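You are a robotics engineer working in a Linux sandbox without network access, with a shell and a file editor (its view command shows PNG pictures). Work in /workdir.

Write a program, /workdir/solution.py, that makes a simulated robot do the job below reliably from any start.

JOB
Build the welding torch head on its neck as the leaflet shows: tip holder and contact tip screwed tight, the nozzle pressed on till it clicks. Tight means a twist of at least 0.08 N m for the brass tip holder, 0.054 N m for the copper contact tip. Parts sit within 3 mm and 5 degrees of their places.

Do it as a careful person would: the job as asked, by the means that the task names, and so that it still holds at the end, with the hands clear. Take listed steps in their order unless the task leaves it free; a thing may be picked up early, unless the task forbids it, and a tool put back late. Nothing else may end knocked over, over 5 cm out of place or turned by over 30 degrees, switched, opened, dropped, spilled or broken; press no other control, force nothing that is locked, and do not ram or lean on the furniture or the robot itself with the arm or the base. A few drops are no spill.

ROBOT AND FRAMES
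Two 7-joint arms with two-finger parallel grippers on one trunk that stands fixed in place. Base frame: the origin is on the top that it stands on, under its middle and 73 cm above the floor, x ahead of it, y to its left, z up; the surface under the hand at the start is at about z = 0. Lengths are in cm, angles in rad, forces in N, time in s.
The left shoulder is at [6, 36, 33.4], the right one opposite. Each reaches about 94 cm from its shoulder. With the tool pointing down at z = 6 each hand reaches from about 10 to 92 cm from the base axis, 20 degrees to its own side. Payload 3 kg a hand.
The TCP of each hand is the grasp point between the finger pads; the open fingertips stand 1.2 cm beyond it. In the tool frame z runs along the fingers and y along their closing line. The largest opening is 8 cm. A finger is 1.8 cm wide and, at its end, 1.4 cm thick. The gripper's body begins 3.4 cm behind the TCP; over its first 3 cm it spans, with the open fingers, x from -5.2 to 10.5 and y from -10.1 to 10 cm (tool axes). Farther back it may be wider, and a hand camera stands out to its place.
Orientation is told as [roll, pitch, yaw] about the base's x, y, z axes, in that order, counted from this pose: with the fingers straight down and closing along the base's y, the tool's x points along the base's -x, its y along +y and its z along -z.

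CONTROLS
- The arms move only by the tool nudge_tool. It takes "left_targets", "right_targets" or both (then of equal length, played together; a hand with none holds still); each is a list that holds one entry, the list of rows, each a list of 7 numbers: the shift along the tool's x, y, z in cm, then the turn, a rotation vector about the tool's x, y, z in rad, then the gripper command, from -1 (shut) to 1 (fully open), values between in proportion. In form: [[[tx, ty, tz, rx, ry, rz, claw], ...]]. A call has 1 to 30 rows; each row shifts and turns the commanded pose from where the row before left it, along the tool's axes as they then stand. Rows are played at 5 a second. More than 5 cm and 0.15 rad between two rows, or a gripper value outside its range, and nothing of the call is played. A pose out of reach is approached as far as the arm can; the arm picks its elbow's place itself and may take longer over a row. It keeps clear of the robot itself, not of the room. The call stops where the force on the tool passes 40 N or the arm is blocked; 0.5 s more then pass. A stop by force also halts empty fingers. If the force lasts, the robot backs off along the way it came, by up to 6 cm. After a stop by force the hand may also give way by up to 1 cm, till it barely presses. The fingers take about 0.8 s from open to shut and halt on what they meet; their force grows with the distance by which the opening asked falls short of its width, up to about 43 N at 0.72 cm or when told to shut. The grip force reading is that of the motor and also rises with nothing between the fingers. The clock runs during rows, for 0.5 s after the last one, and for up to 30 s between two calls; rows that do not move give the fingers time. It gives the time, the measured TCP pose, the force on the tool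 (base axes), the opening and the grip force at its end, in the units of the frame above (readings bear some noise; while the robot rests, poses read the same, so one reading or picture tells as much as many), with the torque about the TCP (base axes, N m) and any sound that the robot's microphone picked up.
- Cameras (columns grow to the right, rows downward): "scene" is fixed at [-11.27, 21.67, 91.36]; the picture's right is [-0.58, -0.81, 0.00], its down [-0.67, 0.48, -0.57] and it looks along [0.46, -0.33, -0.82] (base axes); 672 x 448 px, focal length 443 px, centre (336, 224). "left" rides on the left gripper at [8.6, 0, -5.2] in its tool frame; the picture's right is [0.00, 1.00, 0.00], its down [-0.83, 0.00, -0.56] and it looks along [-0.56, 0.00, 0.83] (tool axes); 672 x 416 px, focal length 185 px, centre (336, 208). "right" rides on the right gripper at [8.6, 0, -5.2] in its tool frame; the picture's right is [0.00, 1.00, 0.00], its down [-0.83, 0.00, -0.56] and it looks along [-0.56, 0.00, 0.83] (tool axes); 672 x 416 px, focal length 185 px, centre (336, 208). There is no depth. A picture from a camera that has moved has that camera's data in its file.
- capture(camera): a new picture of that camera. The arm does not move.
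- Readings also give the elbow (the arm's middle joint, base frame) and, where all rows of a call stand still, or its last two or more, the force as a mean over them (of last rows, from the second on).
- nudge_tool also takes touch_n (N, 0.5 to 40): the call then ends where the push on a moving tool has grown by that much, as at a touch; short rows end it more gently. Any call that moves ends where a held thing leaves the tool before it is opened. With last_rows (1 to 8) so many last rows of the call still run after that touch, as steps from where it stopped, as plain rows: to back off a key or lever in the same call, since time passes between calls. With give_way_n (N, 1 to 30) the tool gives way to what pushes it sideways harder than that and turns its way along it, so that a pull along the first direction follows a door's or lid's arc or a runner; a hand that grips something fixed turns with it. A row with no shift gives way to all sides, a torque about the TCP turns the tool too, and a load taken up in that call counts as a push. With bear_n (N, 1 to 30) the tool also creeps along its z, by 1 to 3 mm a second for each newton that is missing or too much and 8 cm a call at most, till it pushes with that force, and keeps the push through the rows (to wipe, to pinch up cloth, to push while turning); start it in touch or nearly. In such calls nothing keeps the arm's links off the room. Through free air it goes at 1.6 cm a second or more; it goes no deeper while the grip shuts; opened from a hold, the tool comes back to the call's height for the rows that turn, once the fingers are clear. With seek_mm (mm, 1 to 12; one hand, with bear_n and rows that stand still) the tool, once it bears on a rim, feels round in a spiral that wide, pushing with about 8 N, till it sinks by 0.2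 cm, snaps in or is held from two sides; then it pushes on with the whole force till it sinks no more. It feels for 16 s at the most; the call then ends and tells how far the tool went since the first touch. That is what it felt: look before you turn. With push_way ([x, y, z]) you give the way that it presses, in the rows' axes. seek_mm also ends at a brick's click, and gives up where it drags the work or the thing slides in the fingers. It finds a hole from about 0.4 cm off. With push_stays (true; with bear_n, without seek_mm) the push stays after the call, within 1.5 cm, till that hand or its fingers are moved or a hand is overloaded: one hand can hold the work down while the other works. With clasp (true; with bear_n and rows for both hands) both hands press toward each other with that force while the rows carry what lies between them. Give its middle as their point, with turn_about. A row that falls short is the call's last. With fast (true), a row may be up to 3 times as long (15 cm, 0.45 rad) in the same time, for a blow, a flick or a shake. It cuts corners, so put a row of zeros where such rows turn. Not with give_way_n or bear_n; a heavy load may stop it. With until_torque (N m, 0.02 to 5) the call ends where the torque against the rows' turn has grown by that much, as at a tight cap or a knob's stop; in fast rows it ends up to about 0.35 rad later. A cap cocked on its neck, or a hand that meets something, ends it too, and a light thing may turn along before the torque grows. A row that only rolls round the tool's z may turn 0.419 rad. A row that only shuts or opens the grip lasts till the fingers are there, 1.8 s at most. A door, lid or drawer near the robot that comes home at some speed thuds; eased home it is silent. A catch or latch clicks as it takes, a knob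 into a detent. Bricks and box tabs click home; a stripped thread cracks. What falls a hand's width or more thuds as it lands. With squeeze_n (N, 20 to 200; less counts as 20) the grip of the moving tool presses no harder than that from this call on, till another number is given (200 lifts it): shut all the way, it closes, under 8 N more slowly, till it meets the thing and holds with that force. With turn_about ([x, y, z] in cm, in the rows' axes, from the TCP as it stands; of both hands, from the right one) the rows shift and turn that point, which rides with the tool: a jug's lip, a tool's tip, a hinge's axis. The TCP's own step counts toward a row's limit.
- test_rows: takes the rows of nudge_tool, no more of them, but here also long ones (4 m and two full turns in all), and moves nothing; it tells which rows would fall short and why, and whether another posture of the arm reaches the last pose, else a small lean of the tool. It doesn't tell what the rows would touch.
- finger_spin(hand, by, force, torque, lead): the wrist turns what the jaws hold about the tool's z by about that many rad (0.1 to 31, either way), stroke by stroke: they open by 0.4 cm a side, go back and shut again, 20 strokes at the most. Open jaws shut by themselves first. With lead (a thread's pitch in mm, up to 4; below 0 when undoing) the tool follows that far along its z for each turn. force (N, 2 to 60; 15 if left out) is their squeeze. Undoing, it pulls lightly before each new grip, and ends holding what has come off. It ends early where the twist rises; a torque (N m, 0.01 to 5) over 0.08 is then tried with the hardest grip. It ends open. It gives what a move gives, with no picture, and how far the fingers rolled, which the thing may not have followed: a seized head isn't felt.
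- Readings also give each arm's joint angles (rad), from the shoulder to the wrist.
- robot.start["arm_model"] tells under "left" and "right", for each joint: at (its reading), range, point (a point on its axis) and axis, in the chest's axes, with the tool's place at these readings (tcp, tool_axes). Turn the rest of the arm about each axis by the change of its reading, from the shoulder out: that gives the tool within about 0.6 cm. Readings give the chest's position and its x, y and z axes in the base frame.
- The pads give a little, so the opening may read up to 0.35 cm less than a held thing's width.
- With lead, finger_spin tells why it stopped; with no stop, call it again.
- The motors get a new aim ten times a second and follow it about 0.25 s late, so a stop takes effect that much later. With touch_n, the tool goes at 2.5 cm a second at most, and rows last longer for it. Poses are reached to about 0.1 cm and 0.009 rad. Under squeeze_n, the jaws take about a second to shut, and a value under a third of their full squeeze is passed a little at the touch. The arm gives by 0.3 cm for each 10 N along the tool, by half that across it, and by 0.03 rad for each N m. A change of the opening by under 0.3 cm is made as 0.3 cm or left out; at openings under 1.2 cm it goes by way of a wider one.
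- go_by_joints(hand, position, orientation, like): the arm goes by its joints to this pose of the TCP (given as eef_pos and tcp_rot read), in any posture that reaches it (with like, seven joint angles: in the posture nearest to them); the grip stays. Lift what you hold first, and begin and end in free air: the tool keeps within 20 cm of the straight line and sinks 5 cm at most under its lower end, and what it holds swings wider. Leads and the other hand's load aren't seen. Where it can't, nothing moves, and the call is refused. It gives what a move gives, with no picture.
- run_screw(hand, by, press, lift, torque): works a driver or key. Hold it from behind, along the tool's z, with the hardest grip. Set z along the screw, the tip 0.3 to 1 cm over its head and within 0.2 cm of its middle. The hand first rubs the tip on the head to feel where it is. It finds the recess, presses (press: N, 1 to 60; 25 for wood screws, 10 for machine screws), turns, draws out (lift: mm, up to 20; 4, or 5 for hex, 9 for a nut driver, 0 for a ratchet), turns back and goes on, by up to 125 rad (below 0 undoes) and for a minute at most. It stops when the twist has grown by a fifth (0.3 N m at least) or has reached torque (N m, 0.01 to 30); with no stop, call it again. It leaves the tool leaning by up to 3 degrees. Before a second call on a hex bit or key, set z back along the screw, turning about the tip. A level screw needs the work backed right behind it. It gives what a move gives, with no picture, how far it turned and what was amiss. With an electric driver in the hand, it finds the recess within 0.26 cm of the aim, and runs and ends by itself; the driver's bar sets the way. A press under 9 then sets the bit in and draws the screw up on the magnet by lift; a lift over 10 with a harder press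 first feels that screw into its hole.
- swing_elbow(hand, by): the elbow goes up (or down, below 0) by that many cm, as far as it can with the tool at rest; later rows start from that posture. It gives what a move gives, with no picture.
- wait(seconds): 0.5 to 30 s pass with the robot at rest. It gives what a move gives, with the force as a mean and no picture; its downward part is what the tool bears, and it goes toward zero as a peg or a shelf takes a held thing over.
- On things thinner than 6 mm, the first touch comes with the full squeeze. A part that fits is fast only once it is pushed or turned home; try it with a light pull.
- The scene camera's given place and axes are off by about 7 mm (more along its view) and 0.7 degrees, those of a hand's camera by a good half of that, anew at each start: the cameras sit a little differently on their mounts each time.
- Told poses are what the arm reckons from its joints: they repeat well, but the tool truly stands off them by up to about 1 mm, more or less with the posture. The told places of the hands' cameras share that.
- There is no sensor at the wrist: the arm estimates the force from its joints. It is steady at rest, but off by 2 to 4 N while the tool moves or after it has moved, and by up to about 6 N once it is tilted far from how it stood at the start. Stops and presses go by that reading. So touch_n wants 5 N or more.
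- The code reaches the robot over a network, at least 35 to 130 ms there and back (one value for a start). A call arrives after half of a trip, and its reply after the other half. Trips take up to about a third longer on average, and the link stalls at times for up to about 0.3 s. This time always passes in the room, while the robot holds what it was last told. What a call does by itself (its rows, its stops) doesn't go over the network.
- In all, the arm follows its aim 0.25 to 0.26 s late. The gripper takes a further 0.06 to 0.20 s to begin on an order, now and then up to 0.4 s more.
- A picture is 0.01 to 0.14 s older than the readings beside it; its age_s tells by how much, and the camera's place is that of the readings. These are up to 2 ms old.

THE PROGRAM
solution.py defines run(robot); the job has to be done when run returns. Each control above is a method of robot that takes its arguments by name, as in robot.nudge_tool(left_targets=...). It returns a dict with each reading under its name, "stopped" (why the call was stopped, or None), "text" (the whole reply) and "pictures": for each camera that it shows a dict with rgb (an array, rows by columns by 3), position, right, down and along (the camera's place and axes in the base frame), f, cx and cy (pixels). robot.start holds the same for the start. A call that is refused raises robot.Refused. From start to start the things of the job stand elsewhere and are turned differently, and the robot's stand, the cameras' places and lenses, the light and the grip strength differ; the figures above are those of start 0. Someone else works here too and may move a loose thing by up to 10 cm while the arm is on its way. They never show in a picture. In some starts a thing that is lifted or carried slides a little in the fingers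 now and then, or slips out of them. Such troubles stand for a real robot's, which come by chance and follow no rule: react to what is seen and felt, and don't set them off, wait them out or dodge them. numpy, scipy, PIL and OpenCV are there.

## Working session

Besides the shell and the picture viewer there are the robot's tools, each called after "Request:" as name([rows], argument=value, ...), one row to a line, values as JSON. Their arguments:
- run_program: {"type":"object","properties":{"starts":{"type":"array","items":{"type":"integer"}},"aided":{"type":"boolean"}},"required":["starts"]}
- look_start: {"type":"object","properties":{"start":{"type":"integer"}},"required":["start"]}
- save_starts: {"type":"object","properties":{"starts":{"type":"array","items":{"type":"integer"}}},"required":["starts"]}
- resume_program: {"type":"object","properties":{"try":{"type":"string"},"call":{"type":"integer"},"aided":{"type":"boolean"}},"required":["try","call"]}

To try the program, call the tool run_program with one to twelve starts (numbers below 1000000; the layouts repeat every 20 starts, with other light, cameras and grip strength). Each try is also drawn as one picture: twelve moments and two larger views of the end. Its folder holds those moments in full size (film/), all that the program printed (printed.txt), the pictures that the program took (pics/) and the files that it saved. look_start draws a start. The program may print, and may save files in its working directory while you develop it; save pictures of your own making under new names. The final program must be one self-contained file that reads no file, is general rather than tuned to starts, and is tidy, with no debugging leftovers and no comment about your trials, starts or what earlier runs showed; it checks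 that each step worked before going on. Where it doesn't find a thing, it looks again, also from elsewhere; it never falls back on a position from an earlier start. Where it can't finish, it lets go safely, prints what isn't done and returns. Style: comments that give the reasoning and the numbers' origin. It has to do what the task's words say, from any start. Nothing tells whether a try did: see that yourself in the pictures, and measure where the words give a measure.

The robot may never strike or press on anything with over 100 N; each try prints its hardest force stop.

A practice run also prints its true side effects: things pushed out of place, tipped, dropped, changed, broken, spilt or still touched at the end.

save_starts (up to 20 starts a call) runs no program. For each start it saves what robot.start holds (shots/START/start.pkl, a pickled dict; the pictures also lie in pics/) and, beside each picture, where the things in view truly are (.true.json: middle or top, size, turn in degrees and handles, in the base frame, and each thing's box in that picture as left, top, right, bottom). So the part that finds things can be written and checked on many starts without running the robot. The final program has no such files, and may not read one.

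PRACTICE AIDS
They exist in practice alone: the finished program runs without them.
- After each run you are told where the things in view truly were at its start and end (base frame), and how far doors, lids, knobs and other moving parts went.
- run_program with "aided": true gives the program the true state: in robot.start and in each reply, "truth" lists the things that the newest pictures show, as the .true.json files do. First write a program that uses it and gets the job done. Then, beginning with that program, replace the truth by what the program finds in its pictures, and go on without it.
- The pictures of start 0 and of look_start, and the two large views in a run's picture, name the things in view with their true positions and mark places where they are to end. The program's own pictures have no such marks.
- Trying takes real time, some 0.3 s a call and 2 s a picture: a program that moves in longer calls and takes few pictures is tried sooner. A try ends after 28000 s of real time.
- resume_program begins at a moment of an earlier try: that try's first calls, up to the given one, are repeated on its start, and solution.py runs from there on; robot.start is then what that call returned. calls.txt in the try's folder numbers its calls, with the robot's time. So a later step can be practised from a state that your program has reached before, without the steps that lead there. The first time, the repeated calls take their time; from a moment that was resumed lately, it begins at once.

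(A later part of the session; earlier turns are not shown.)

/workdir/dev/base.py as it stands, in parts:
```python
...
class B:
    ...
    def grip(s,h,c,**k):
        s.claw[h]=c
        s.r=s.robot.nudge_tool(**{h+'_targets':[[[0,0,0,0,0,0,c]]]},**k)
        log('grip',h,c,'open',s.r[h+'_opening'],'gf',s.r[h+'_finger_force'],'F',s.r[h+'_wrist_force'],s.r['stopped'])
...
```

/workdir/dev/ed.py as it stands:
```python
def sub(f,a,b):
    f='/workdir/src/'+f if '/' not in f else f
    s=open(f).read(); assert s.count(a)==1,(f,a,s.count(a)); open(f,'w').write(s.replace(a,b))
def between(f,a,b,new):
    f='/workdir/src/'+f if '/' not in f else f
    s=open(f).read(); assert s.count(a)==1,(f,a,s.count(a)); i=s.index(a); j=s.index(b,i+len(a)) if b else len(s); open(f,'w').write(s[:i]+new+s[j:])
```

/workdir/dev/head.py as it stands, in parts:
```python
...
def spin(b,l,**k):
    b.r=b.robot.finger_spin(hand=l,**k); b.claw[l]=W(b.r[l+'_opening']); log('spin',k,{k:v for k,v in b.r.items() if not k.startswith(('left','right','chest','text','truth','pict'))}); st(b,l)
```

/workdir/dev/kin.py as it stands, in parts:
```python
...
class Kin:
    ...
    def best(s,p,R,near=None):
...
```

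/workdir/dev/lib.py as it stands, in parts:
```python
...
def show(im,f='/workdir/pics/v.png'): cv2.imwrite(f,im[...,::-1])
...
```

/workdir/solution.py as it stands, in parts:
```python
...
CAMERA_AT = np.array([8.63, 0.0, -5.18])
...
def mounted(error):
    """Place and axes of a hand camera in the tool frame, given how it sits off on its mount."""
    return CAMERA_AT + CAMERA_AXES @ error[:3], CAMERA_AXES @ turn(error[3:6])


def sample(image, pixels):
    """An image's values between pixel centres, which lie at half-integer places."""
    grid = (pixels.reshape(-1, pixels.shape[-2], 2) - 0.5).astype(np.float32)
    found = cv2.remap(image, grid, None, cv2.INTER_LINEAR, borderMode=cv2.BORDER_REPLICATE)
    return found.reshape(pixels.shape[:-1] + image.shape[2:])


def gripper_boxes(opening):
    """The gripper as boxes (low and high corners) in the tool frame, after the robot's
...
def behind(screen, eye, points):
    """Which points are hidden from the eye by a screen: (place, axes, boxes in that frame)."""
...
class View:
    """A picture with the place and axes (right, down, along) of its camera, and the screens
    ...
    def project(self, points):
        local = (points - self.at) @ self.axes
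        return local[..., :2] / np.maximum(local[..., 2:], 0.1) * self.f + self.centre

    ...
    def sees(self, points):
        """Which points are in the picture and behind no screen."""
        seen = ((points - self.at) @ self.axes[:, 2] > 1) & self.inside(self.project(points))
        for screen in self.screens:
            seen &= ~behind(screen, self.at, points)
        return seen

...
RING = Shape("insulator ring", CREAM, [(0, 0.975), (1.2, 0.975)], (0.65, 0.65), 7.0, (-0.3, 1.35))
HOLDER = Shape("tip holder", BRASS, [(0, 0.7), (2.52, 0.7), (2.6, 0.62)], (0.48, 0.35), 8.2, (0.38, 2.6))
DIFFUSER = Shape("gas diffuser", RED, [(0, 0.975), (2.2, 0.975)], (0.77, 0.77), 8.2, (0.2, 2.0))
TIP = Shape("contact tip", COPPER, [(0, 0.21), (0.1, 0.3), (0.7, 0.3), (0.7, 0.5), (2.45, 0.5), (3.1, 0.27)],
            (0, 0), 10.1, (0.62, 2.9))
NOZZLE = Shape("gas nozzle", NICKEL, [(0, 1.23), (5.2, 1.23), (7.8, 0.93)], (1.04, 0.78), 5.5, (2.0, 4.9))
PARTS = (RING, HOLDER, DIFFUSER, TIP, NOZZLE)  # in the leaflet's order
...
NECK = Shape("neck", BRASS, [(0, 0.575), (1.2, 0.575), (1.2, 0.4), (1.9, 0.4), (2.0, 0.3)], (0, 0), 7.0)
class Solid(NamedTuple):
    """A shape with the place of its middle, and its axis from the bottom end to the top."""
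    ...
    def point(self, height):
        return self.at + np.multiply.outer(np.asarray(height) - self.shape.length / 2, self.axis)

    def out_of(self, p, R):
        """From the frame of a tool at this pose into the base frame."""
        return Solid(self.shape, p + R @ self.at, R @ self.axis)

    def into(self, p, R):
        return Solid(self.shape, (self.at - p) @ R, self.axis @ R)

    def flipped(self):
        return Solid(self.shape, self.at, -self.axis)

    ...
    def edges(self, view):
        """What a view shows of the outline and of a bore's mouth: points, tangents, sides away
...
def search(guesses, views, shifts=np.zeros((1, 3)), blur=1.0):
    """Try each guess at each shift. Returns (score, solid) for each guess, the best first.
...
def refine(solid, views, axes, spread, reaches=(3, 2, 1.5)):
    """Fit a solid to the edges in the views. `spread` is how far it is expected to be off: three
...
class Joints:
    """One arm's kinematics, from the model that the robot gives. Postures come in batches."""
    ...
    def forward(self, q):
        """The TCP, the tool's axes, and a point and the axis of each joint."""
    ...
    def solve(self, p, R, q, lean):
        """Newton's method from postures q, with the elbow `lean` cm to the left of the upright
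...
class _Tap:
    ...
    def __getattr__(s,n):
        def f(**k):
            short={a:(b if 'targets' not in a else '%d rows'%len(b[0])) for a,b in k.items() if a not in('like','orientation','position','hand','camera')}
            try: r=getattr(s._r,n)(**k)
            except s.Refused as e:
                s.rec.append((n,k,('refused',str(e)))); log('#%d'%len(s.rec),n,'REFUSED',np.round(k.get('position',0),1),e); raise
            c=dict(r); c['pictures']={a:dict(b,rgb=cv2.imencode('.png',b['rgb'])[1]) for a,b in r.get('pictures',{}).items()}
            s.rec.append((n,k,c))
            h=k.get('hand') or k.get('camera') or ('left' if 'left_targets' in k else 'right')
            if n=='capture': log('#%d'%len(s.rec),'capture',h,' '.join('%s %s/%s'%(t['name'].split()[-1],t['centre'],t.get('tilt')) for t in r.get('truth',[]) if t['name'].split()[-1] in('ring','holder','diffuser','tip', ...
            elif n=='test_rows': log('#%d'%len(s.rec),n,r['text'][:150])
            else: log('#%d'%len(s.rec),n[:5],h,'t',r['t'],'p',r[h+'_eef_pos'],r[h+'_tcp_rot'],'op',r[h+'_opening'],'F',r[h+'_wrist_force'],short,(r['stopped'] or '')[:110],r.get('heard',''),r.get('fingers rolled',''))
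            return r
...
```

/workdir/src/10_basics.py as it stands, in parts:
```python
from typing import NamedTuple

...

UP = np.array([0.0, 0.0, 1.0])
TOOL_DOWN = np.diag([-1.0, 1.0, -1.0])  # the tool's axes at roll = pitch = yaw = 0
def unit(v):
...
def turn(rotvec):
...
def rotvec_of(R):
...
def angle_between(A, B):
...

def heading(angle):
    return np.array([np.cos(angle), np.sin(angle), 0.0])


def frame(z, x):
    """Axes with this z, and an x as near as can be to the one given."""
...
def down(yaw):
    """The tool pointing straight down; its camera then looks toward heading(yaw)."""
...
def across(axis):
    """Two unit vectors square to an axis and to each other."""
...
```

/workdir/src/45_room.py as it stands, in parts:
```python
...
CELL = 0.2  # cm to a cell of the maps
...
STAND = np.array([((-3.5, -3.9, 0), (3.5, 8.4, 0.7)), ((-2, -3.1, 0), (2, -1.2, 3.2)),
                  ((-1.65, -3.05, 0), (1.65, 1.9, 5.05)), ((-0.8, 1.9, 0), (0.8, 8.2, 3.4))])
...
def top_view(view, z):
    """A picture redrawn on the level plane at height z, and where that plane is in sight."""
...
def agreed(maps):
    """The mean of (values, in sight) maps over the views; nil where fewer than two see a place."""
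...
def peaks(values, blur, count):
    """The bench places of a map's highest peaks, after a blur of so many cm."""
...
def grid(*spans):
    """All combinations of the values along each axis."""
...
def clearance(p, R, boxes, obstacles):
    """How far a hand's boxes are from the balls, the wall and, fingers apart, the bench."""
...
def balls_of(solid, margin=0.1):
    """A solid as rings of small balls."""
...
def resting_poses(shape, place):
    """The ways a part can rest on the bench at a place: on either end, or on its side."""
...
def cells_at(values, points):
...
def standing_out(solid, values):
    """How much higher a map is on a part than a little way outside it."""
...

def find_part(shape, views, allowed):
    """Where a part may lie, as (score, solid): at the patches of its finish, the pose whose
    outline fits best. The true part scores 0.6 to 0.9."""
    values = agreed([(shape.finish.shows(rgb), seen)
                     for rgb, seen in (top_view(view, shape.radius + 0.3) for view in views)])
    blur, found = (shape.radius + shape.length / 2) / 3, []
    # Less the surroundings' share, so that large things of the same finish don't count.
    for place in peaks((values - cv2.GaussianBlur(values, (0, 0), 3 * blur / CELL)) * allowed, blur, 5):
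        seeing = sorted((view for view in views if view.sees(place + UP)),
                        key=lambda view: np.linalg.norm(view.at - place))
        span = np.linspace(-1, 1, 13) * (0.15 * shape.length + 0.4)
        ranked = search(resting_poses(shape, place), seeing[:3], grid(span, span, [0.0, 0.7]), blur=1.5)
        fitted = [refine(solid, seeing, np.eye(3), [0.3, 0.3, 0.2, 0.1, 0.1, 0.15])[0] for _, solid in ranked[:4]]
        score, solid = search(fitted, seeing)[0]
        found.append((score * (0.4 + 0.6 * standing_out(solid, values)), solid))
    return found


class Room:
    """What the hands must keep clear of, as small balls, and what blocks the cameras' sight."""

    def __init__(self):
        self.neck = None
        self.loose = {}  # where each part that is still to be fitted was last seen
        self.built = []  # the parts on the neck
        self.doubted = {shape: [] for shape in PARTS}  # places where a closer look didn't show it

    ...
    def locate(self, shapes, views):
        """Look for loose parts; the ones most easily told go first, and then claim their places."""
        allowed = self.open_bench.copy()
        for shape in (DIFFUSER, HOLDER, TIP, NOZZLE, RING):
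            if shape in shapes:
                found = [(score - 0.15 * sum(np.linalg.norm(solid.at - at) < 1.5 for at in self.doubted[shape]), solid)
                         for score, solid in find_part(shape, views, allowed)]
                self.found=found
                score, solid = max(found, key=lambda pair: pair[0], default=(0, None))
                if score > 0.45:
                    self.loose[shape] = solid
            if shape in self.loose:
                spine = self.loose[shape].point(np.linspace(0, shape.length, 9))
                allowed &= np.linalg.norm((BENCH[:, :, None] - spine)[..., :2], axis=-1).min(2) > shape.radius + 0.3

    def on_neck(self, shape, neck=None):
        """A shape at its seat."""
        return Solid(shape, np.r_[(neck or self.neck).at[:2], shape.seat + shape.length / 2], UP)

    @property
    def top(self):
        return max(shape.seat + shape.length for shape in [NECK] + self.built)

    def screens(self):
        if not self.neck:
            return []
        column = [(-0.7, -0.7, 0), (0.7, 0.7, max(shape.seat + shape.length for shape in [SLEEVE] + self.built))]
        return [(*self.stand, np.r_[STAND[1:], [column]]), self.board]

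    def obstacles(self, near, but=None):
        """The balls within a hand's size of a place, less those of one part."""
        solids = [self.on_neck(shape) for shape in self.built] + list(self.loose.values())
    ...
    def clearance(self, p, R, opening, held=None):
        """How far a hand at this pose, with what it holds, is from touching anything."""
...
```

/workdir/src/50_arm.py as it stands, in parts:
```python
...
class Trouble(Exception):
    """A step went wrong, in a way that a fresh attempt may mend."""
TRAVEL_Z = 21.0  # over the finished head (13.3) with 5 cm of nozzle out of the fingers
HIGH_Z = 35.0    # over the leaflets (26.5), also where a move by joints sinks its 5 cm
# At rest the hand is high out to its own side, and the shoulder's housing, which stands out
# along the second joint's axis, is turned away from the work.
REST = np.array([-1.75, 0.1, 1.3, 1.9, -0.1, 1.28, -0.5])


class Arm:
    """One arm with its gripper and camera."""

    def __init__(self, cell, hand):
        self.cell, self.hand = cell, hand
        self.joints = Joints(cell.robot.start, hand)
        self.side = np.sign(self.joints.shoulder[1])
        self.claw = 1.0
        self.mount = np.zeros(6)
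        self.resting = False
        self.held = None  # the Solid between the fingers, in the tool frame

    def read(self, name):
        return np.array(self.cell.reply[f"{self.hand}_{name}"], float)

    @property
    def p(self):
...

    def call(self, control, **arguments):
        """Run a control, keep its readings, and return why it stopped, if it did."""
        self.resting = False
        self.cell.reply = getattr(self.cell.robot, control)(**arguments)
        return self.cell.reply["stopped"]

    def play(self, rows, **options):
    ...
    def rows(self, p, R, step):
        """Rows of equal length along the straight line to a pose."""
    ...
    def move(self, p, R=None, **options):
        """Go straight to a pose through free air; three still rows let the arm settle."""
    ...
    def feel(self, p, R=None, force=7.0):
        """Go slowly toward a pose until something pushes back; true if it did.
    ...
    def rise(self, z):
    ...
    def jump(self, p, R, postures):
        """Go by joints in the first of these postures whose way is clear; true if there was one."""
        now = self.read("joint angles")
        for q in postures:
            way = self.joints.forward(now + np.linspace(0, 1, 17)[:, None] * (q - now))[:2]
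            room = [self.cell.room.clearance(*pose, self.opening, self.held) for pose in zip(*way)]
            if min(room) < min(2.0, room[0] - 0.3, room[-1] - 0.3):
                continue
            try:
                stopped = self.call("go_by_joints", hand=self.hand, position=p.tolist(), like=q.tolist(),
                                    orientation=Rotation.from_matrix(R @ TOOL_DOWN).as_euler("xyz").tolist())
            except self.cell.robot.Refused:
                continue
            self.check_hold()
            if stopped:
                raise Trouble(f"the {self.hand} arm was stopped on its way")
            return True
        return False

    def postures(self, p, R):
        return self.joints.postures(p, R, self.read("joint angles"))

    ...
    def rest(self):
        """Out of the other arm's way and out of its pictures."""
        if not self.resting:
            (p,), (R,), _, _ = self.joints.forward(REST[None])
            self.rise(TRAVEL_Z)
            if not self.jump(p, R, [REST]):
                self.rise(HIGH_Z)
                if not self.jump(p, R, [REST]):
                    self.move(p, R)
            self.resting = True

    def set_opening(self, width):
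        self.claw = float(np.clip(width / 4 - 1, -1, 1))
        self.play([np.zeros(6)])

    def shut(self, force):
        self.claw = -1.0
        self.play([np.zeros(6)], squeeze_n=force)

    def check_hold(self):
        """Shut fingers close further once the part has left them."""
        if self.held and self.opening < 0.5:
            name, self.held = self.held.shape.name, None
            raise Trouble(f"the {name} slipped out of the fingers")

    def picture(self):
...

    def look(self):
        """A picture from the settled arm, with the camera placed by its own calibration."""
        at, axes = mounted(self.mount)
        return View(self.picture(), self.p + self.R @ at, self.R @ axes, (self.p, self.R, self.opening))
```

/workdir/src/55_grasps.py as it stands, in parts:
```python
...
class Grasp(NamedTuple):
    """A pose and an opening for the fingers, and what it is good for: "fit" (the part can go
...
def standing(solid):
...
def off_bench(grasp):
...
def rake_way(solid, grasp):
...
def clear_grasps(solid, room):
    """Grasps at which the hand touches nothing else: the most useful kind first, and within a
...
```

```bash
cd /workdir; python3 - <<'E'
exec(open('dev/ed.py').read())
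sub('10_basics.py','def heading(','''def bend(a, b):
    """The shortest turn from direction a to direction b."""
    normal = np.cross(a, b)
    return turn(unit(normal + 1e-12) * np.arctan2(np.linalg.norm(normal), a @ b))


def heading(''')
sub('45_room.py','                self.found=found\n','')
between('45_room.py','def find_part','class Room','''def best_resting_pose(shape, place, views, span, blur):
    """The (score, solid) that fits best within `span` of a place, on the bench or the stand's plate."""
    steps = np.linspace(-span, span, 13)
    ranked = search(resting_poses(shape, place), views[:3], grid(steps, steps, [0.0, PLATE]), blur)
    fitted = [refine(solid, views, np.eye(3), [0.3, 0.3, 0.2, 0.1, 0.1, 0.15], (2 * blur, 2, 1.5))[0]
              for _, solid in ranked[:4]]
    return search(fitted, views)[0]


def find_part(shape, views, allowed):
    """Where a part may lie, as (score, solid): at the patches of its finish, the pose whose
    outline fits best. The true part scores 0.6 to 0.9."""
    values = agreed([(shape.finish.shows(rgb), seen)
                     for rgb, seen in (top_view(view, shape.radius + 0.3) for view in views)])
    blur, found = (shape.radius + shape.length / 2) / 3, []
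    # Less the surroundings' share, so that large things of the same finish don't count.
    for place in peaks((values - cv2.GaussianBlur(values, (0, 0), 3 * blur / CELL)) * allowed, blur, 5):
        seeing = sorted((view for view in views if view.sees(place + UP)),
                        key=lambda view: np.linalg.norm(view.at - place))
        score, solid = best_resting_pose(shape, place, seeing, 0.15 * shape.length + 0.4, 1.5)
        found.append((score * (0.4 + 0.6 * standing_out(solid, values)), solid))
    return found


''')
sub('45_room.py','RACK = ','PLATE = STAND[0, 1, 2]\nRACK = ')

between('50_arm.py','# At rest the hand','    def read','''# At rest the hand is high out to its own side, and the shoulder's housing, which stands out
# along the second joint's axis, is turned away from the work. The way there leads through a
# tucked posture, so that the hand doesn't swing out toward the wall.
REST = np.array([-1.75, 0.1, 1.3, 1.9, -0.1, 1.28, -0.5])
TUCKED = np.array([-0.5, -0.5, 0.0, 2.35, 0.0, 1.28, -0.5])


class Arm:
    """One arm with its gripper and camera."""

    def __init__(self, cell, hand):
        self.cell, self.hand = cell, hand
        self.joints = Joints(cell.robot.start, hand)
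        self.side = np.sign(self.joints.shoulder[1])
        self.claw = 1.0
        self.mount, self.gain = None, None  # the camera's calibration
        self.neck = None  # where this arm's own readings put the neck
        self.held = None  # the Solid between the fingers, in the tool frame
        self.unreached = []  # poses that it has failed to get to

''')
sub('50_arm.py','''        self.resting = False
        self.cell.reply''','''        self.cell.reply''')
sub('50_arm.py','''    def call(self''','''    @property
    def resting(self):
        return np.abs(self.read("joint angles") - REST).max() < 0.4

    def call(self''')
between('50_arm.py','    def postures','    def set_opening','''    def take_posture(self, q):
        (p,), (R,), _, _ = self.joints.forward(q[None])
        for z in (TRAVEL_Z, HIGH_Z):
            self.rise(z)
            if self.jump(p, R, [q]):
                return
        self.move(p, R)

    def rest(self):
        """Out of the other arm's way and out of its pictures."""
        if not self.resting:
            self.take_posture(TUCKED)
            self.take_posture(REST)

    def postures(self, p, R, then):
        """The postures for a pose from which the arm can go on to the pose `then`."""
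        postures = np.array(self.joints.postures(p, R, self.read("joint angles")))
        return list(postures[self.joints.solve(*then, postures, None)[1]]) if len(postures) else []

    def reaches(self, p, R):
        return (not any(np.linalg.norm(p - q) < 8 and angle_between(R, S) < 0.4 for q, S in self.unreached)
                and bool(self.postures(np.r_[p[:2], max(p[2], TRAVEL_Z)], R, (p, R))))

    def travel(self, p, R, then=None):
        """Go up, across and down to a pose, in a posture that also suits the pose `then`."""
        if self.resting:
            self.take_posture(TUCKED)
        self.unreached.append((p, R))
        if not self.is_near(p, R):
            for z in (TRAVEL_Z, HIGH_Z):
                over = np.r_[p[:2], max(p[2], z)]
                self.rise(z)
                if self.jump(over, R, self.postures(over, R, then or (p, R))):
                    break
            else:
                self.move(over, R)
        self.move(p, R)
        self.unreached.pop()

    def is_near(self, p, R):
        """Whether a short straight move through free air leads to a pose."""
        twist = rotvec_of(self.R.T @ R)
        if np.linalg.norm(p - self.p) > 12 or np.linalg.norm(twist) > 0.6:
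            return False
        return self.is_clear([(self.p + t * (p - self.p), self.R @ turn(t * twist)) for t in np.linspace(0, 1, 9)])

    def is_clear(self, way):
        """Whether a way keeps 2 cm from everything, or about as much as its ends do."""
        room = [self.cell.room.clearance(*pose, self.opening, self.held) for pose in way]
        return min(room) >= min(2.0, room[0] - 0.3, room[-1] - 0.3)

''')
sub('50_arm.py','''            room = [self.cell.room.clearance(*pose, self.opening, self.held) for pose in zip(*way)]
            if min(room) < min(2.0, room[0] - 0.3, room[-1] - 0.3):
                continue
''','''            if not self.is_clear(zip(*way)):
                continue
''')
between('50_arm.py','    def shut','    def check_hold','''    def grip(self, solid):
        """Shut on a part, which the pads then centre and turn parallel to themselves."""
        shape, local = solid.shape, solid.into(self.p, self.R)
        endwise = abs(local.axis[1]) > 0.85
        self.claw = -1.0
        self.play([np.zeros(6)], squeeze_n=SQUEEZE[shape is NOZZLE])
        # The pads give, so the opening reads up to 0.35 cm short.
        if not -0.45 < self.opening - (shape.length if endwise else 2 * shape.radius) < 0.2:
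            raise Trouble(f"the fingers did not close on the {shape.name}")
        self.held = Solid(shape, local.at * [1, 0, 1], unit(local.axis * ([0, 1, 0] if endwise else [1, 0, 1])))

    def let_go(self, spare=1.6):
        self.held = None
        self.set_opening(self.opening + spare)

''')
sub('50_arm.py','TUCKED = np','SQUEEZE = (25, 40)  # N on the small parts, and on the long, heavy nozzle\nTUCKED = np')
between('50_arm.py','    def look',None,'''    def look(self):
        """A picture from the settled arm, with the camera placed by its own calibration."""
        at, axes = mounted(self.mount)
        hands = [(arm.p, arm.R, gripper_boxes(arm.opening)[:5 if arm is self else None]) for arm in self.cell.arms]
        return View(self.picture(), self.p + self.R @ at, self.R @ axes, hands + self.cell.room.screens(), self.gain)
''')
s=open('src/50_arm.py').read(); l='SQUEEZE = (25, 40)  # N on the small parts, and on the long, heavy nozzle\n'
s=s.replace(l,'').replace('\n\n\nclass Arm:','\n'+l+'\n\nclass Arm:'); open('src/50_arm.py','w').write(s)

s=open('src/55_grasps.py').read()
s+='''

def follow(grasp, old, new):
    """A grasp moved level with the part, when a closer look has placed that better."""
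    R = np.eye(3) if standing(old) else bend(unit(old.axis * [1, 1, 0]), unit(new.axis * [1, 1, 0]))
    return grasp._replace(p=np.r_[(new.at + R @ (grasp.p - old.at))[:2], grasp.p[2]], R=R @ grasp.R)


def free_places(held, room):
    """Poses at which a held part rests on the open bench, with room to take it from either end."""
    # The hand leans so that the part lies level or stands; on its head it is left to topple.
    pitch = -((np.arctan2(held.axis[0], held.axis[2]) + np.pi / 4) % (np.pi / 2) - np.pi / 4)
    if abs(held.axis[1]) > 0.85:
        pitch = 0.0
    elif held.axis[2] > 0.7 and not held.shape.reversible:
        pitch = 0.7
    lean = turn([0, np.clip(pitch, -0.35, 0.7), 0])
    height = -balls_of(held.out_of(np.zeros(3), TOOL_DOWN @ lean))[:, 2].min()
    places = grid(np.arange(16, 33, 2.0), np.arange(-24, 25, 2.0), [0.0])
    places = places[cells_at(ndimage.binary_erosion(room.open_bench, iterations=20), places) > 0.5]
    things = room.obstacles(np.array([24, 0, 0]), held.shape)
    space = [min(np.linalg.norm((things[:, :3] - place)[:, :2], axis=1).min(), 9) - 0.1 * abs(place[1]) for place in places]
    for place in places[np.argsort(space)[::-1]]:
        for yaw in (np.pi / 2, -np.pi / 2, 0.0):
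            R = down(yaw) @ lean
            pose = off_bench(Grasp("shift", place - R @ held.at * [1, 1, 0] + height * UP, R, 6.0, 0.0))
            if all(clearance(pose.p, S, gripper_boxes(6.0), things) > 1.5 for S in (R, turn(np.pi * UP) @ R)):
                yield pose.p, R
'''
open('src/55_grasps.py','w').write(s)
E
cat > src/60_sight.py <<'E'


# ---------------------------------------------------------------- close looks

def viewpoints(solid, room):
    """Poses of the open hand from which its camera sees all of a part, the nearest first."""
    along = 0.0 if standing(solid) else np.arctan2(solid.axis[1], solid.axis[0])
    for z, short, yaw in grid([5, 8, 11, 15, 20], [1, -3], along + np.radians([0, 180, 90, -90, 45, -45, 135, -135])):
        p, R = solid.at + z * UP - short * heading(yaw), down(yaw)
        hidden = np.any([behind(screen, p + R @ CAMERA_AT, balls_of(solid)[:, :3]) for screen in room.screens()], 0)
        if hidden.mean() < 0.1 and room.clearance(p, R, 8.0) > 1.5:
            yield p, R


def shows(view, solid):
    """Whether a picture agrees with a part being there; it does if it shows too little to tell."""
    count = len(solid.edges(view)[0])
    steps = np.linspace(-0.3, 0.3, 7)
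    return count < 25 or search([solid], [view], grid(steps, steps, [0.0]), 1.5)[0][0] * (count + 15) / count > 0.45


def wide_bore_votes(solid, views):
    """Above nil if the tip holder's bottom end shows the wide bore, or its top the narrow one.

    A circle between the two bores' radii lies in the dark of the wide one, and on the bright
    face round the narrow one."""
    u, v = across(solid.axis)
    circle = np.array([np.cos(angle) * u + np.sin(angle) * v for angle in np.arange(24) * np.pi / 12])
    votes = 0.0
    for view in views:
        for sign, centre in zip((1, -1), solid.point([0, HOLDER.length])):
            ray = view.at - centre
            facing = -sign * unit(ray) @ solid.axis
            if facing > 0.45 and view.sees(centre + 0.6 * circle).all():
                between, face = (np.median(sample(view.rgb, view.project(centre + r * circle)[None])[..., :2].sum(-1))
                                 for r in (0.38, 0.6))
                votes += sign * np.clip(np.log(face / between) - 0.25, -0.3, 0.3) * facing * 100 / (ray @ ray)
    return votes


def settle(solid, views):
    """Refit a loose part to close views, the right way round."""
    shape, loosely = solid.shape, [0.2, 0.2, 0.2, 0.1, 0.1, 0.1]
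    guesses = [solid, solid.flipped()] if shape in (TIP, NOZZLE) else [solid]
    solid = search([refine(guess, views, np.eye(3), loosely, (5, 3, 2, 1.5))[0] for guess in guesses], views)[0][1]
    # A part that is nearly level or upright on the bench or the plate is exactly so.
    axis = UP * np.sign(solid.axis[2]) if standing(solid) else unit(solid.axis * [1, 1, 0])
    height = shape.length / 2 if standing(solid) else shape.radius
    for floor in (0.0, PLATE):
        if axis @ solid.axis > np.cos(0.2) and abs(solid.at[2] - height - floor) < 0.3:
            resting = Solid(shape, np.r_[solid.at[:2], height + floor], axis)
            solid = refine(resting, views, np.eye(3), [0.2, 0.2, 0.05, 1e-3, 1e-3, 0.1])[0]
    if shape.reversible:
        return solid.flipped() if solid.axis[2] < -0.85 else solid
    return solid.flipped() if shape is HOLDER and wide_bore_votes(solid, views) < 0 else solid


def refit_held(solid, view, p, R):
    """A held part after a look by the hand that holds it, or None if it doesn't show.

    Between the pads it can only slide and swing. One camera can't tell a slide from a shift
    along the line of sight, so it is taken to have slid the way that its weight pulls."""
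    if shows_exactly(view, solid):
        return solid
    fall = unit(R[:, 1] * R[2, 1] - UP)
    swings = [turn(angle * R[:, 1]) for angle in np.arange(-0.5, 0.51, 0.05)]
    guesses = [Solid(solid.shape, p + S @ (solid.at - p), S @ solid.axis) for S in swings]
    score, solid = search(guesses, [view], np.outer(np.arange(-0.3, 1.5, 0.05), fall))[0]
    return refine(solid, [view], frame(fall, R[:, 1]), [1e-3, 0.03, 0.2, 0.05, 1e-3, 1e-3])[0] if score > 0.3 else None


def shows_exactly(view, solid):
    """Whether a part's outline lies within a pixel or so of where it is expected."""
    shifts = np.outer(np.arange(-1.5, 1.51, 0.03), view.axes[:, 1])
    found = search([solid], [view], shifts)[0][1]
    return np.linalg.norm(found.at - solid.at) < 0.08


def height_on_neck(seated, view):
    """How far above its seat a part stands on the neck; None if it doesn't show there."""
    score, solid = search([seated._replace(at=seated.at + lift * UP) for lift in np.arange(-0.3, 3.0, 0.05)],
                          [view], grid([-0.05, 0, 0.05], [-0.05, 0, 0.05], [0.0]))[0]
    solid = refine(solid, [view], np.eye(3), [0.02, 0.02, 0.2, 1e-3, 1e-3, 1e-3])[0]
    return solid.at[2] - seated.at[2] if score > 0.35 else None
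E
cat > src/70_job.py <<'E'


# ---------------------------------------------------------------- the job

NADIR = frame([-0.56, 0, -0.83], np.array([-1.0, 0, 0]))  # the hand's camera looks straight down
MEETING = np.array([36.0, 0, 22])  # both hands reach it leaning 45 degrees, clear of the finished head
# How far above its seat a part comes to rest when it is merely set on: a screw on its first
# thread, the nozzle on its spring.
STANDS_PROUD = {RING: 0.0, HOLDER: 0.5, DIFFUSER: 0.0, TIP: 0.45, NOZZLE: 1.05}
THREADS = {HOLDER: (1.25, 0.08), TIP: (1.0, 0.054)}  # the pitch in mm, and the twist that counts as tight


class Cell:
    """The robot at its bench."""

    def __init__(self, robot):
        self.robot, self.reply = robot, robot.start
        self.room = Room()
        self.arms = [Arm(self, hand) for hand in ("left", "right")]
        self.surveys = 0

    def other(self, arm):
        return self.arms[arm is self.arms[0]]

    def go(self, arm, p, R, then=None):
        """One arm works at a time; the other makes way."""
        self.other(arm).rest()
        arm.travel(p, R, then)

    def arm_for(self, p, R):
        """The arm that reaches a pose, by choice the one that is half stretched there."""
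        arms = sorted(self.arms, key=lambda arm: abs(np.linalg.norm((p - arm.joints.shoulder)[:2]) - 50))
        return next((arm for arm in arms if arm.reaches(p, R)), None)

    # -------- getting to know the bench

    def withdraw(self):
        """The hands start out over the leaflets, too near the wall to swing round."""
        for arm in self.arms:
            arm.play(arm.rows(np.r_[min(arm.p[0], 42), arm.p[1], HIGH_Z], arm.R, 3.0) + [np.zeros(6)] * 2)
        for arm in sorted(self.arms, key=lambda arm: -arm.side * arm.p[1]):
            arm.rest()

    def lookouts(self, arm):
        """Three poses high over the bench; each survey has other ones."""
        shift = np.array([(0, 0, 0), (-4, 9, 0), (-1, -9, 2)][self.surveys % 3])
        return [((place + shift) * [1, arm.side, 1], R)
                for place, R in (([24.0, -10, 30], NADIR), ([41.0, 4, 30], NADIR), ([38.0, 16, 30], down(0)))]

    def calibrate_camera(self, arm):
        """The fingers at three openings, and against two backgrounds, are the camera's target."""
        first, second, _ = self.lookouts(arm)
        self.go(arm, *first)
        pictures = []
        for opening in (1.2, 4.0, 8.0):
            arm.set_opening(opening)
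            pictures.append((arm.picture(), arm.opening))
        arm.move(*second)
        mount, share = calibrate(pictures + [(arm.picture(), arm.opening)])
        if share < 0.75:
            raise Trouble(f"the {arm.hand} camera does not show its fingers clearly")
        bench = pictures[-1][0]["rgb"][100:260, 150:520].reshape(-1, 3)
        arm.mount, arm.gain = mount, 128 / np.median(bench, 0)

    def survey(self, shapes):
        """Look over the whole bench with both cameras, and find these parts on it."""
        views, room = [], self.room
        try:
            for arm in sorted(self.arms, key=lambda arm: arm.resting):
                if arm.mount is None:
                    self.calibrate_camera(arm)
                for k, (p, R) in enumerate(self.lookouts(arm)):
                    if k == 0:
                        self.go(arm, p, R)
                        arm.set_opening(8.0)
                    else:
                        arm.move(p, R)
                    views.append(arm.look())
        finally:
            self.surveys += 1
        if not room.neck:
            if not room.survey(views):
                raise Trouble("the neck or the leaflet does not show")
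            for view in views:
                view.screens += room.screens()
        room.locate(shapes, views)

    def at_neck(self, arm, height, swing=0.0):
        """The hand straight over the neck, turned so that its wrist is at ease."""
        return (arm.neck or self.room.neck).point(height - NECK.seat), down(swing - 0.5 * arm.side)

    def measure_neck(self, arm):
        """An arm's readings are off by up to 1 mm, so each measures the neck for itself, in the
        posture in which it will work there. Views from three sides also give the height."""
        views = []
        self.go(arm, *self.at_neck(arm, 13.0))
        arm.set_opening(8.0)
        for swing in (-1.2, 1.2, 0.0):
            arm.move(*self.at_neck(arm, 13.0, swing))
            views.append(arm.look())
        steps = np.linspace(-0.4, 0.4, 9)
        score, neck = search([self.room.neck], views, grid(steps, steps, steps / 2))[0]
        if score < 0.4:
            raise Trouble("the neck does not show from close by")
        arm.neck = refine(neck, views, np.eye(3), [0.2, 0.2, 0.1, 1e-3, 1e-3, 1e-3])[0]

    def prepare(self):
        if not self.room.neck:
            self.withdraw()
            self.survey(PARTS)
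        for arm in sorted(self.arms, key=lambda arm: arm.resting):
            if not arm.neck:
                self.measure_neck(arm)

    # -------- picking a part up

    def lose(self, shape):
        """Someone has moved the part, or something else was taken for it."""
        self.room.doubted[shape].append(self.room.loose.pop(shape).at)
        raise Trouble(f"the {shape.name} is not where it was seen")

    def inspect(self, shape):
        """Find a part and look at it closely from two sides; returns the views."""
        room, views = self.room, []
        if shape not in room.loose:
            self.survey([shape])
        if shape not in room.loose:
            raise Trouble(f"the {shape.name} does not show")
        for p, R in viewpoints(room.loose[shape], room):
            arm = all(view.axes[:, 0] @ R[:, 1] < 0.1 for view in views) and self.arm_for(p, R)
            if arm:
                self.go(arm, p, R)
                arm.set_opening(8.0)
                views.append(arm.look())
                if len(views) == 2:
                    break
        if not views:
            self.lose(shape)
        score, solid = best_resting_pose(shape, room.loose[shape].at * [1, 1, 0], views, 0.9, 2.5)
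        if score < 0.45 or not shows(views[-1], solid):
            self.lose(shape)
        room.loose[shape] = settle(solid, views)
        return views

    def look_again(self, arm, shape, views):
        """One more look at a loose part, which someone may have moved meanwhile."""
        views.append(arm.look())
        if not shows(views[-1], self.room.loose[shape]):
            self.lose(shape)
        self.room.loose[shape] = settle(self.room.loose[shape], views)
        return self.room.loose[shape]

    def choose_grasp(self, solid):
        for grasp in clear_grasps(solid, self.room):
            arm = self.arm_for(grasp.p, grasp.R)
            if arm:
                return arm, grasp
        del self.room.loose[solid.shape]
        raise Trouble(f"no hand can get at the {solid.shape.name}")

    def straddle(self, shape, views):
        """Bring open fingers down round a part, looking on the way; returns the arm and its grasp."""
        for _ in range(4):
            solid = self.room.loose[shape]
            arm, grasp = self.choose_grasp(solid)
            self.go(arm, grasp.p + 3.5 * UP, grasp.R, then=(grasp.p, grasp.R))
            arm.set_opening(grasp.opening)
            seen = self.look_again(arm, shape, views)
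            if seen.axis @ solid.axis < 0.9 or np.linalg.norm(seen.at - solid.at) > 0.25:
                continue
            solid, grasp = seen, follow(grasp, solid, seen)
            arm.move(grasp.p + 3.0 * UP, grasp.R)
            if arm.feel(grasp.p, grasp.R) and arm.p[2] > grasp.p[2] + 0.25:
                arm.unreached.append((grasp.p, grasp.R))
                raise Trouble(f"something is in the fingers' way at the {shape.name}")
            seen = self.look_again(arm, shape, views)
            if seen.axis @ solid.axis > 0.9:
                grasp = follow(grasp, solid, seen)
                arm.move(grasp.p, grasp.R)
                return arm, grasp
        self.lose(shape)

    def pick(self, shape):
        """Take a part off the bench; returns the arm, and what its grasp is good for."""
        arm, grasp = self.straddle(shape, self.inspect(shape))
        solid = self.room.loose.pop(shape)
        if grasp.purpose == "rake":
            arm.feel(grasp.p + rake_way(solid, grasp))
        else:
            arm.grip(solid)
        arm.rise(TRAVEL_Z)
        return arm, grasp.purpose

    def set_down(self, arm):
        """Put what a hand holds on a free part of the bench."""
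        pose = next((pose for pose in free_places(arm.held, self.room) if arm.reaches(*pose)), None)
        if not pose:
            raise Trouble("there is no free place on the bench")
        self.go(arm, pose[0] + 2.5 * UP, pose[1], then=pose)
        arm.feel(*pose)
        arm.check_hold()
        solid = arm.held.out_of(arm.p, arm.R)
        arm.let_go()
        self.room.loose[solid.shape] = solid
        arm.move(arm.p + (4 + solid.at[2]) * UP)

    def move_aside(self, shape):
        arm, _ = self.pick(shape)
        if arm.held:
            self.set_down(arm)

    def check_grip(self, arm):
        """See how the part sits in the fingers now; returns it in the base frame."""
        solid = refit_held(arm.held.out_of(arm.p, arm.R), arm.look(), arm.p, arm.R)
        if not solid:
            raise Trouble(f"the {arm.held.shape.name} has shifted in the fingers")
        arm.held = solid.into(arm.p, arm.R)
        return solid

    def hand_over(self, giver):
        """A part that lay is held across the fingers. The other hand takes it by its top end,
        at right angles to the first, and so has it along its own axis; returns that hand."""
        taker, shape = self.other(giver), giver.held.shape
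        giver.travel(MEETING, frame([0, -giver.side, -1], np.array([0, giver.side, -1.0])))
        solid, views = self.check_grip(giver), []
        # The taker's fingertips stay 0.2 cm short of the side of the giver's fingers.
        height = max(shape.top_grip, (giver.p - solid.point(0)) @ solid.axis + 2.3)
        if solid.axis @ -giver.R[:, 0] < np.cos(0.15) or height > shape.length + 0.85:
            raise Trouble(f"the {shape.name} sits badly in the fingers")
        self.room.loose[shape] = solid
        taker.set_opening(2 * shape.radius + 2.0)
        steps = np.linspace(-0.4, 0.4, 9)
        for offset in ([-3, 0, -6], [0, 0, -3], [0, 0, 0]):
            R = frame(-solid.axis, giver.R[:, 2])
            if views:
                taker.move(solid.point(height) + R @ offset, R)
            else:
                taker.travel(solid.point(height) + R @ offset, R, then=(solid.point(height), R))
            views.append(taker.look())
            score, solid = search([solid], views, grid(steps, steps, [0.0]) @ taker.R.T)[0]
            solid = refine(solid, views, giver.R, [0.15, 0.15, 0.15, 1e-3, 0.03, 0.01])[0]
            if score < 0.35 or (shape is HOLDER and wide_bore_votes(solid, views) < -0.05):
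                raise Trouble(f"the {shape.name} does not show its top end to the other hand")
        taker.move(solid.point(height), frame(-solid.axis, giver.R[:, 2]))
        taker.grip(solid)
        giver.let_go()
        giver.move(giver.p - 7 * giver.R[:, 2])
        giver.rest()
        del self.room.loose[shape]
        return taker

    def fetch(self, shape):
        """Get a part into a hand by its top end; returns that arm."""
        for _ in range(4):
            arm, purpose = self.pick(shape)
            if purpose in ("fit", "pass"):
                return self.hand_over(arm) if purpose == "pass" else arm
            if arm.held:
                self.set_down(arm)
        raise Trouble(f"the {shape.name} won't lie so that it can be taken")

    # -------- fitting it

    def put_on(self, arm):
        """Lower the held part onto the neck as far as it goes by itself, and let go."""
        shape = arm.held.shape
        above, rest = self.room.top + 0.8, shape.seat + STANDS_PROUD[shape]

        def pose(bottom):
            p, R = self.at_neck(arm, bottom)
            R = R @ bend(arm.held.axis, -UP)
            return p - R @ arm.held.point(0), R

        self.go(arm, *pose(above + 1.2), then=pose(rest))
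        self.check_grip(arm)
        arm.move(*pose(above))
        arm.move(*pose(above))
        arm.feel(*pose(rest - 0.2))
        arm.check_hold()
        if arm.p[2] > pose(rest)[0][2] + 0.15:
            arm.play([np.zeros(6)] * 5, bear_n=8, seek_mm=4, push_way=(-arm.held.axis).tolist())
            arm.check_hold()
        if arm.p[2] > pose(rest)[0][2] + 0.15:
            raise Trouble(f"the {shape.name} caught on a rim")
        arm.let_go()

    def take_hold(self, arm, shape, height):
        """Open fingers round the part on the neck, centred on it."""
        self.go(arm, *self.at_neck(arm, height + 2.5))
        arm.set_opening(2 * shape.radius + 1.0)
        arm.move(*self.at_neck(arm, height + 2.5))
        arm.feel(*self.at_neck(arm, height))

    def screw(self, arm, shape, gap):
        """Run a part down its thread and tighten it; true if the wrist felt it tight."""
        pitch, tight = THREADS[shape]
        self.take_hold(arm, shape, shape.seat + gap + shape.length - (0.2 if shape is HOLDER else 0.8))
        for _ in range(4):  # the thread takes four turns, and a call makes two or three
            stopped = arm.call("finger_spin", hand=arm.hand, by=31, force=22, torque=1.5 * tight, lead=pitch)
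            if stopped:
                break
        felt = "rose to the torque" in (stopped or "")
        if felt:  # for a margin, twice the twist: the fingers begin to slip not far above that
            arm.call("finger_spin", hand=arm.hand, by=1.0, force=30, torque=2 * tight, lead=pitch)
        arm.let_go()
        return felt

    def press(self, arm, gap):
        """Press the nozzle home; true if it was heard to click."""
        height = NOZZLE.seat + NOZZLE.top_grip
        self.take_hold(arm, NOZZLE, height + gap)
        arm.grip(self.room.on_neck(NOZZLE, arm.neck))
        # It snaps in at about 12 N; the arm gives 0.75 cm under the 25 N that are allowed.
        arm.feel(*self.at_neck(arm, height - 0.9), force=25)
        clicked = bool(self.reply.get("heard"))
        arm.let_go()
        return clicked

    def gap(self, arm, shape):
        """Look how far above its seat a part stands; None if it isn't on the neck."""
        seated = self.room.on_neck(shape, arm.neck)
        seated = seated._replace(at=seated.at + (arm.neck.at[2] - self.room.on_neck(NECK).at[2]) * UP)
        height = shape.seat + STANDS_PROUD[shape] + shape.length + 2.0
        if np.linalg.norm((arm.p - seated.at)[:2]) < 1:
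            arm.move(np.r_[arm.p[:2], max(height, arm.p[2])])
        self.go(arm, *self.at_neck(arm, height))
        arm.set_opening(6.0)
        return height_on_neck(seated, arm.look())

    def fit(self, shape):
        """Each step is chosen by what the neck shows after the one before."""
        arm, gap, fast = None, None, False
        for _ in range(10):
            try:
                if gap is None or gap > STANDS_PROUD[shape] + 0.25:
                    arm, fast = self.fetch(shape), not STANDS_PROUD[shape]
                    self.put_on(arm)
                else:
                    fast = self.press(arm, gap) if shape is NOZZLE else self.screw(arm, shape, gap)
                gap = self.gap(arm, shape)
            except Trouble as trouble:
                self.recover(trouble)
                gap = arm and self.gap(arm, shape)
            if fast and gap is not None and gap < 0.2:
                self.room.built.append(shape)
                return
        raise Trouble(f"the {shape.name} could not be fitted")

    def recover(self, trouble):
        """Back the hands out the way they came, and put down what they hold."""
        print(f"{trouble}; trying again")
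        for arm in sorted(self.arms, key=lambda arm: arm.held is not None):
            if arm.held and arm.opening < 0.5:
                arm.held = None
            if arm.resting:
                continue
            if not arm.held and arm.claw == -1:
                arm.let_go(1.0)
            if arm.held:
                self.room.loose.pop(arm.held.shape, None)
                self.set_down(arm)
            elif arm.p[2] < 30:
                arm.play(arm.rows(arm.p - 5 * arm.R[:, 2], arm.R, 1.0))

    def build(self):
        self.prepare()
        # The growing head would be in the way of a hand that reaches for a part close to the neck.
        for shape, solid in list(self.room.loose.items()):
            if shape is not RING and np.linalg.norm((solid.at - self.room.neck.at)[:2]) < 5:
                self.move_aside(shape)
        for shape in PARTS:
            self.fit(shape)
        for arm in self.arms:
            arm.rest()


def run(robot):
    Cell(robot).build()
E
cat > dev/tap.py <<'E'


# ---- development only: records every call
import pickle as _pk, time as _tm, traceback as _tb
np.set_printoptions(precision=2, suppress=True, linewidth=200)
def log(*a):
    with open('log.txt','a') as f: print(*a,file=f)
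_NOTES=[]; _T=[None]
def _f(x):
    if isinstance(x,Solid): return '%s@%s/%s'%(x.shape.name.split()[-1],x.at.round(2),x.axis.round(3))
    if isinstance(x,Grasp): return '%s p%s rpy%s op%.1f c%.2f'%(x.purpose,x.p.round(2),np.degrees(Rotation.from_matrix(x.R@TOOL_DOWN).as_euler('xyz')).round(),x.opening,x.cost)
    if isinstance(x,Arm): return x.hand
    if isinstance(x,Shape): return x.name
    if isinstance(x,View): return 'v%d'%x.n
    if isinstance(x,(tuple,list)): return '('+', '.join(_f(y) for y in x)+')'
    if isinstance(x,(float,np.floating)): return '%.3f'%x
    if isinstance(x,Cell): return ''
    return str(x).replace('\n','')[:60]
def _plain(x):
    if isinstance(x,Solid): return ('solid',x.shape.name,x.at,x.axis)
    if isinstance(x,View): return ('view',x.n)
    if isinstance(x,(Arm,Cell,Shape,Grasp)): return _f(x)
    if isinstance(x,(tuple,list)): return [_plain(y) for y in x]
    return x
def _wrap(owner,name,args=True,enter=False):
    g=owner if isinstance(owner,dict) else None
    fn=g[name] if g is not None else getattr(owner,name)
    def w(*a,**k):
        if enter: log('>>',name,_f(a) if args else '')
        A=_plain(a); t=_tm.process_time(); r=fn(*a,**k)
        if not enter: log('  =',name,_f(a) if args else '','->',_f(r),'%.1fs'%(_tm.process_time()-t)); _NOTES.append((name,A,_plain(r)))
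        return r
    if g is not None: g[name]=w
    else: setattr(owner,name,w)
for _n in _WRAP_FUNCS if '_WRAP_FUNCS' in globals() else ('settle','shows','refit_held','height_on_neck','wide_bore_votes'):
    if _n in globals(): _wrap(globals(),_n)
for _n in ('choose_grasp',): _wrap(Cell,_n)
for _n in ('survey','measure_neck','inspect','straddle','set_down','hand_over','put_on','screw','press','fit','recover','move_aside'):
    if hasattr(Cell,_n): _wrap(Cell,_n,enter=True)
_cal=calibrate
def calibrate(p):
    r=_cal(p); log('  = calibrate',r[0].round(3).tolist(),'%.2f'%r[1]); return r
_look=Arm.look; _VIEWS={}
def _lk(s):
    v=_look(s); v.n=len(_T[0].rec); _VIEWS[v.n]=(v.at,v.axes,v.screens,s.gain); return v
Arm.look=_lk
_loc=Room.locate
def _lc(s,shapes,views):
    t=_tm.process_time(); _loc(s,shapes,views); log('  = locate',[_f(s.loose.get(x)) for x in shapes],'neck',s.neck.at,'%.0fs'%(_tm.process_time()-t))
Room.locate=_lc
_mn=Cell.measure_neck
def _m(s,a): _mn(s,a); log('  = neck',a.hand,a.neck.at.round(3).tolist())
Cell.measure_neck=_m
class _Tap:
    def __init__(s,r): s._r=r; s.start=r.start; s.Refused=r.Refused; s.rec=[]
    def __getattr__(s,n):
        def f(**k):
            short={a:(b if 'targets' not in a else len(b[0])) for a,b in k.items() if a not in('like','orientation','position','hand','camera','push_way')}
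            try: r=getattr(s._r,n)(**k)
            except s.Refused as e:
                s.rec.append((n,k,('refused',str(e)))); log('#%d'%len(s.rec),n,'REFUSED',np.round(k.get('position',0),1),e); raise
            c=dict(r); c['pictures']={a:dict(b,rgb=cv2.imencode('.png',b['rgb'])[1]) for a,b in r.get('pictures',{}).items()}
            s.rec.append((n,k,c))
            h=k.get('hand') or k.get('camera') or ('left' if 'left_targets' in k else 'right')
            if n=='capture': log('#%d'%len(s.rec),'capture',h,' '.join('%s %s/%s'%(t['name'].split()[-1],t['centre'],t.get('tilt')) for t in r.get('truth',[]) if t['name'].split()[-1] in('ring','holder','diffuser','tip','nozzle')))
            else: log('#%d'%len(s.rec),n[:5],h[0],'t',r['t'],r[h+'_eef_pos'],r[h+'_tcp_rot'],'op',r[h+'_opening'],'F',r[h+'_wrist_force'],*['%s=%s'%(a.replace('left_','').replace('right_','')[:7],b) for a,b in short.items()],(r['stopped'] or '')[:150],*['%s: %s'%(a,b) for a,b in r.items() if not a.startswith(('left','right','chest','text','truth','pict','stopped')) and a!='t'])
            return r
        return f
_run=run
def run(robot):
    t=_T[0]=_Tap(robot)
    try: _run(t)
    finally: _pk.dump((robot.start,t.rec),open('rec.pkl','wb')); _pk.dump((_NOTES,_VIEWS),open('notes.pkl','wb'))
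E
cat > mk.sh <<'E'
#!/bin/bash
cd /workdir; cat src/*.py "$@" > solution.py; python3 -c "exec(open('solution.py').read())"
E
chmod +x mk.sh; ./mk.sh dev/tap.py; wc solution.py
```

```text
 1590 10154 79654 solution.py
```

Request:
run_program(starts=[10], aided=true)

```text
start 10: the program crashed; ended at 487 s after 202 calls; force stops 1, the hardest at 40 N; side effects: none; picture: runs/027_start10/film.png
truly, at the start (base frame, cm): insulator ring middle [34.7, 23.9, 0.6], turned 117.0 degrees; gas diffuser middle [25.8, -3.8, 1.1], turned -11.0 degrees; brass tip holder middle [24.4, 22.4, 0.7], turned -123.0 degrees; copper contact tip middle [40.7, 1.9, 0.5], turned -86.0 degrees; gas nozzle middle [13.8, 19.3, 1.2], turned 30.0 degrees; torch head leaflet middle [57.8, 14.4, 13.3], turned -99.0 degrees; striped capacitor middle [42.0, -16.5, 3.5], turned -90.0 degrees; striped capacitor middle [35.0, -16.5, 3.5], turned 0.0 degrees; board relay middle [42.5, -22.9, 2.1], turned 0.0 degrees; pink parts pad middle [35.0, -19.5, 0.6], turned -90.0 degrees; board relay middle [35.5, -22.9, 2.1], turned 0.0 degrees; striped capacitor middle [28.0, -16.5, 3.5], turned 180.0 degrees
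truly, at the end (base frame, cm): insulator ring middle [37.0, 12.0, 7.6], turned 22.0 degrees; gas diffuser middle [37.0, 12.0, 9.3], turned -42.0 degrees; brass tip holder middle [37.0, 12.0, 9.5], turned -171.0 degrees; copper contact tip middle [40.7, 1.9, 0.5], turned -86.0 degrees; gas nozzle middle [13.8, 19.3, 1.2], turned 30.0 degrees; contact tip rack middle [26.0, 5.5, 0.6], turned -90.0 degrees; torch head leaflet middle [57.8, 14.4, 13.3], turned -99.0 degrees; striped capacitor middle [35.0, -16.5, 3.5], turned 0.0 degrees; striped capacitor middle [28.0, -16.5, 3.5], turned 180.0 degrees; pink parts pad middle [35.0, -19.5, 0.6], turned -90.0 degrees; ring choke middle [28.0, -22.9, 2.6], turned 0.0 degrees
Traceback (most recent call last):
  File "solution.py", line 1589, in run
    try: _run(t)
         ~~~~^^^
  File "solution.py", line 1517, in run
    Cell(robot).build()
    ~~~~~~~~~~~~~~~~~^^
  File "solution.py", line 1511, in build
    self.fit(shape)
    ~~~~~~~~^^^^^^^
  File "solution.py", line 1547, in w
    A=_plain(a); t=_tm.process_time(); r=fn(*a,**k)
                                         ~~^^^^^^^^
  File "solution.py", line 1478, in fit
    fast = self.press(arm, gap) if shape is NOZZLE else self.screw(arm, shape, gap)
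                                                        ~~~~~~~~~~^^^^^^^^^^^^^^^^^
  File "solution.py", line 1547, in w
    A=_plain(a); t=_tm.process_time(); r=fn(*a,**k)
                                         ~~^^^^^^^^
  File "solution.py", line 1435, in screw
    pitch, tight = THREADS[shape]
                   ~~~~~~~^^^^^^^
KeyError: <<run_path>.Shape object at 0x7fb052da6490>
```

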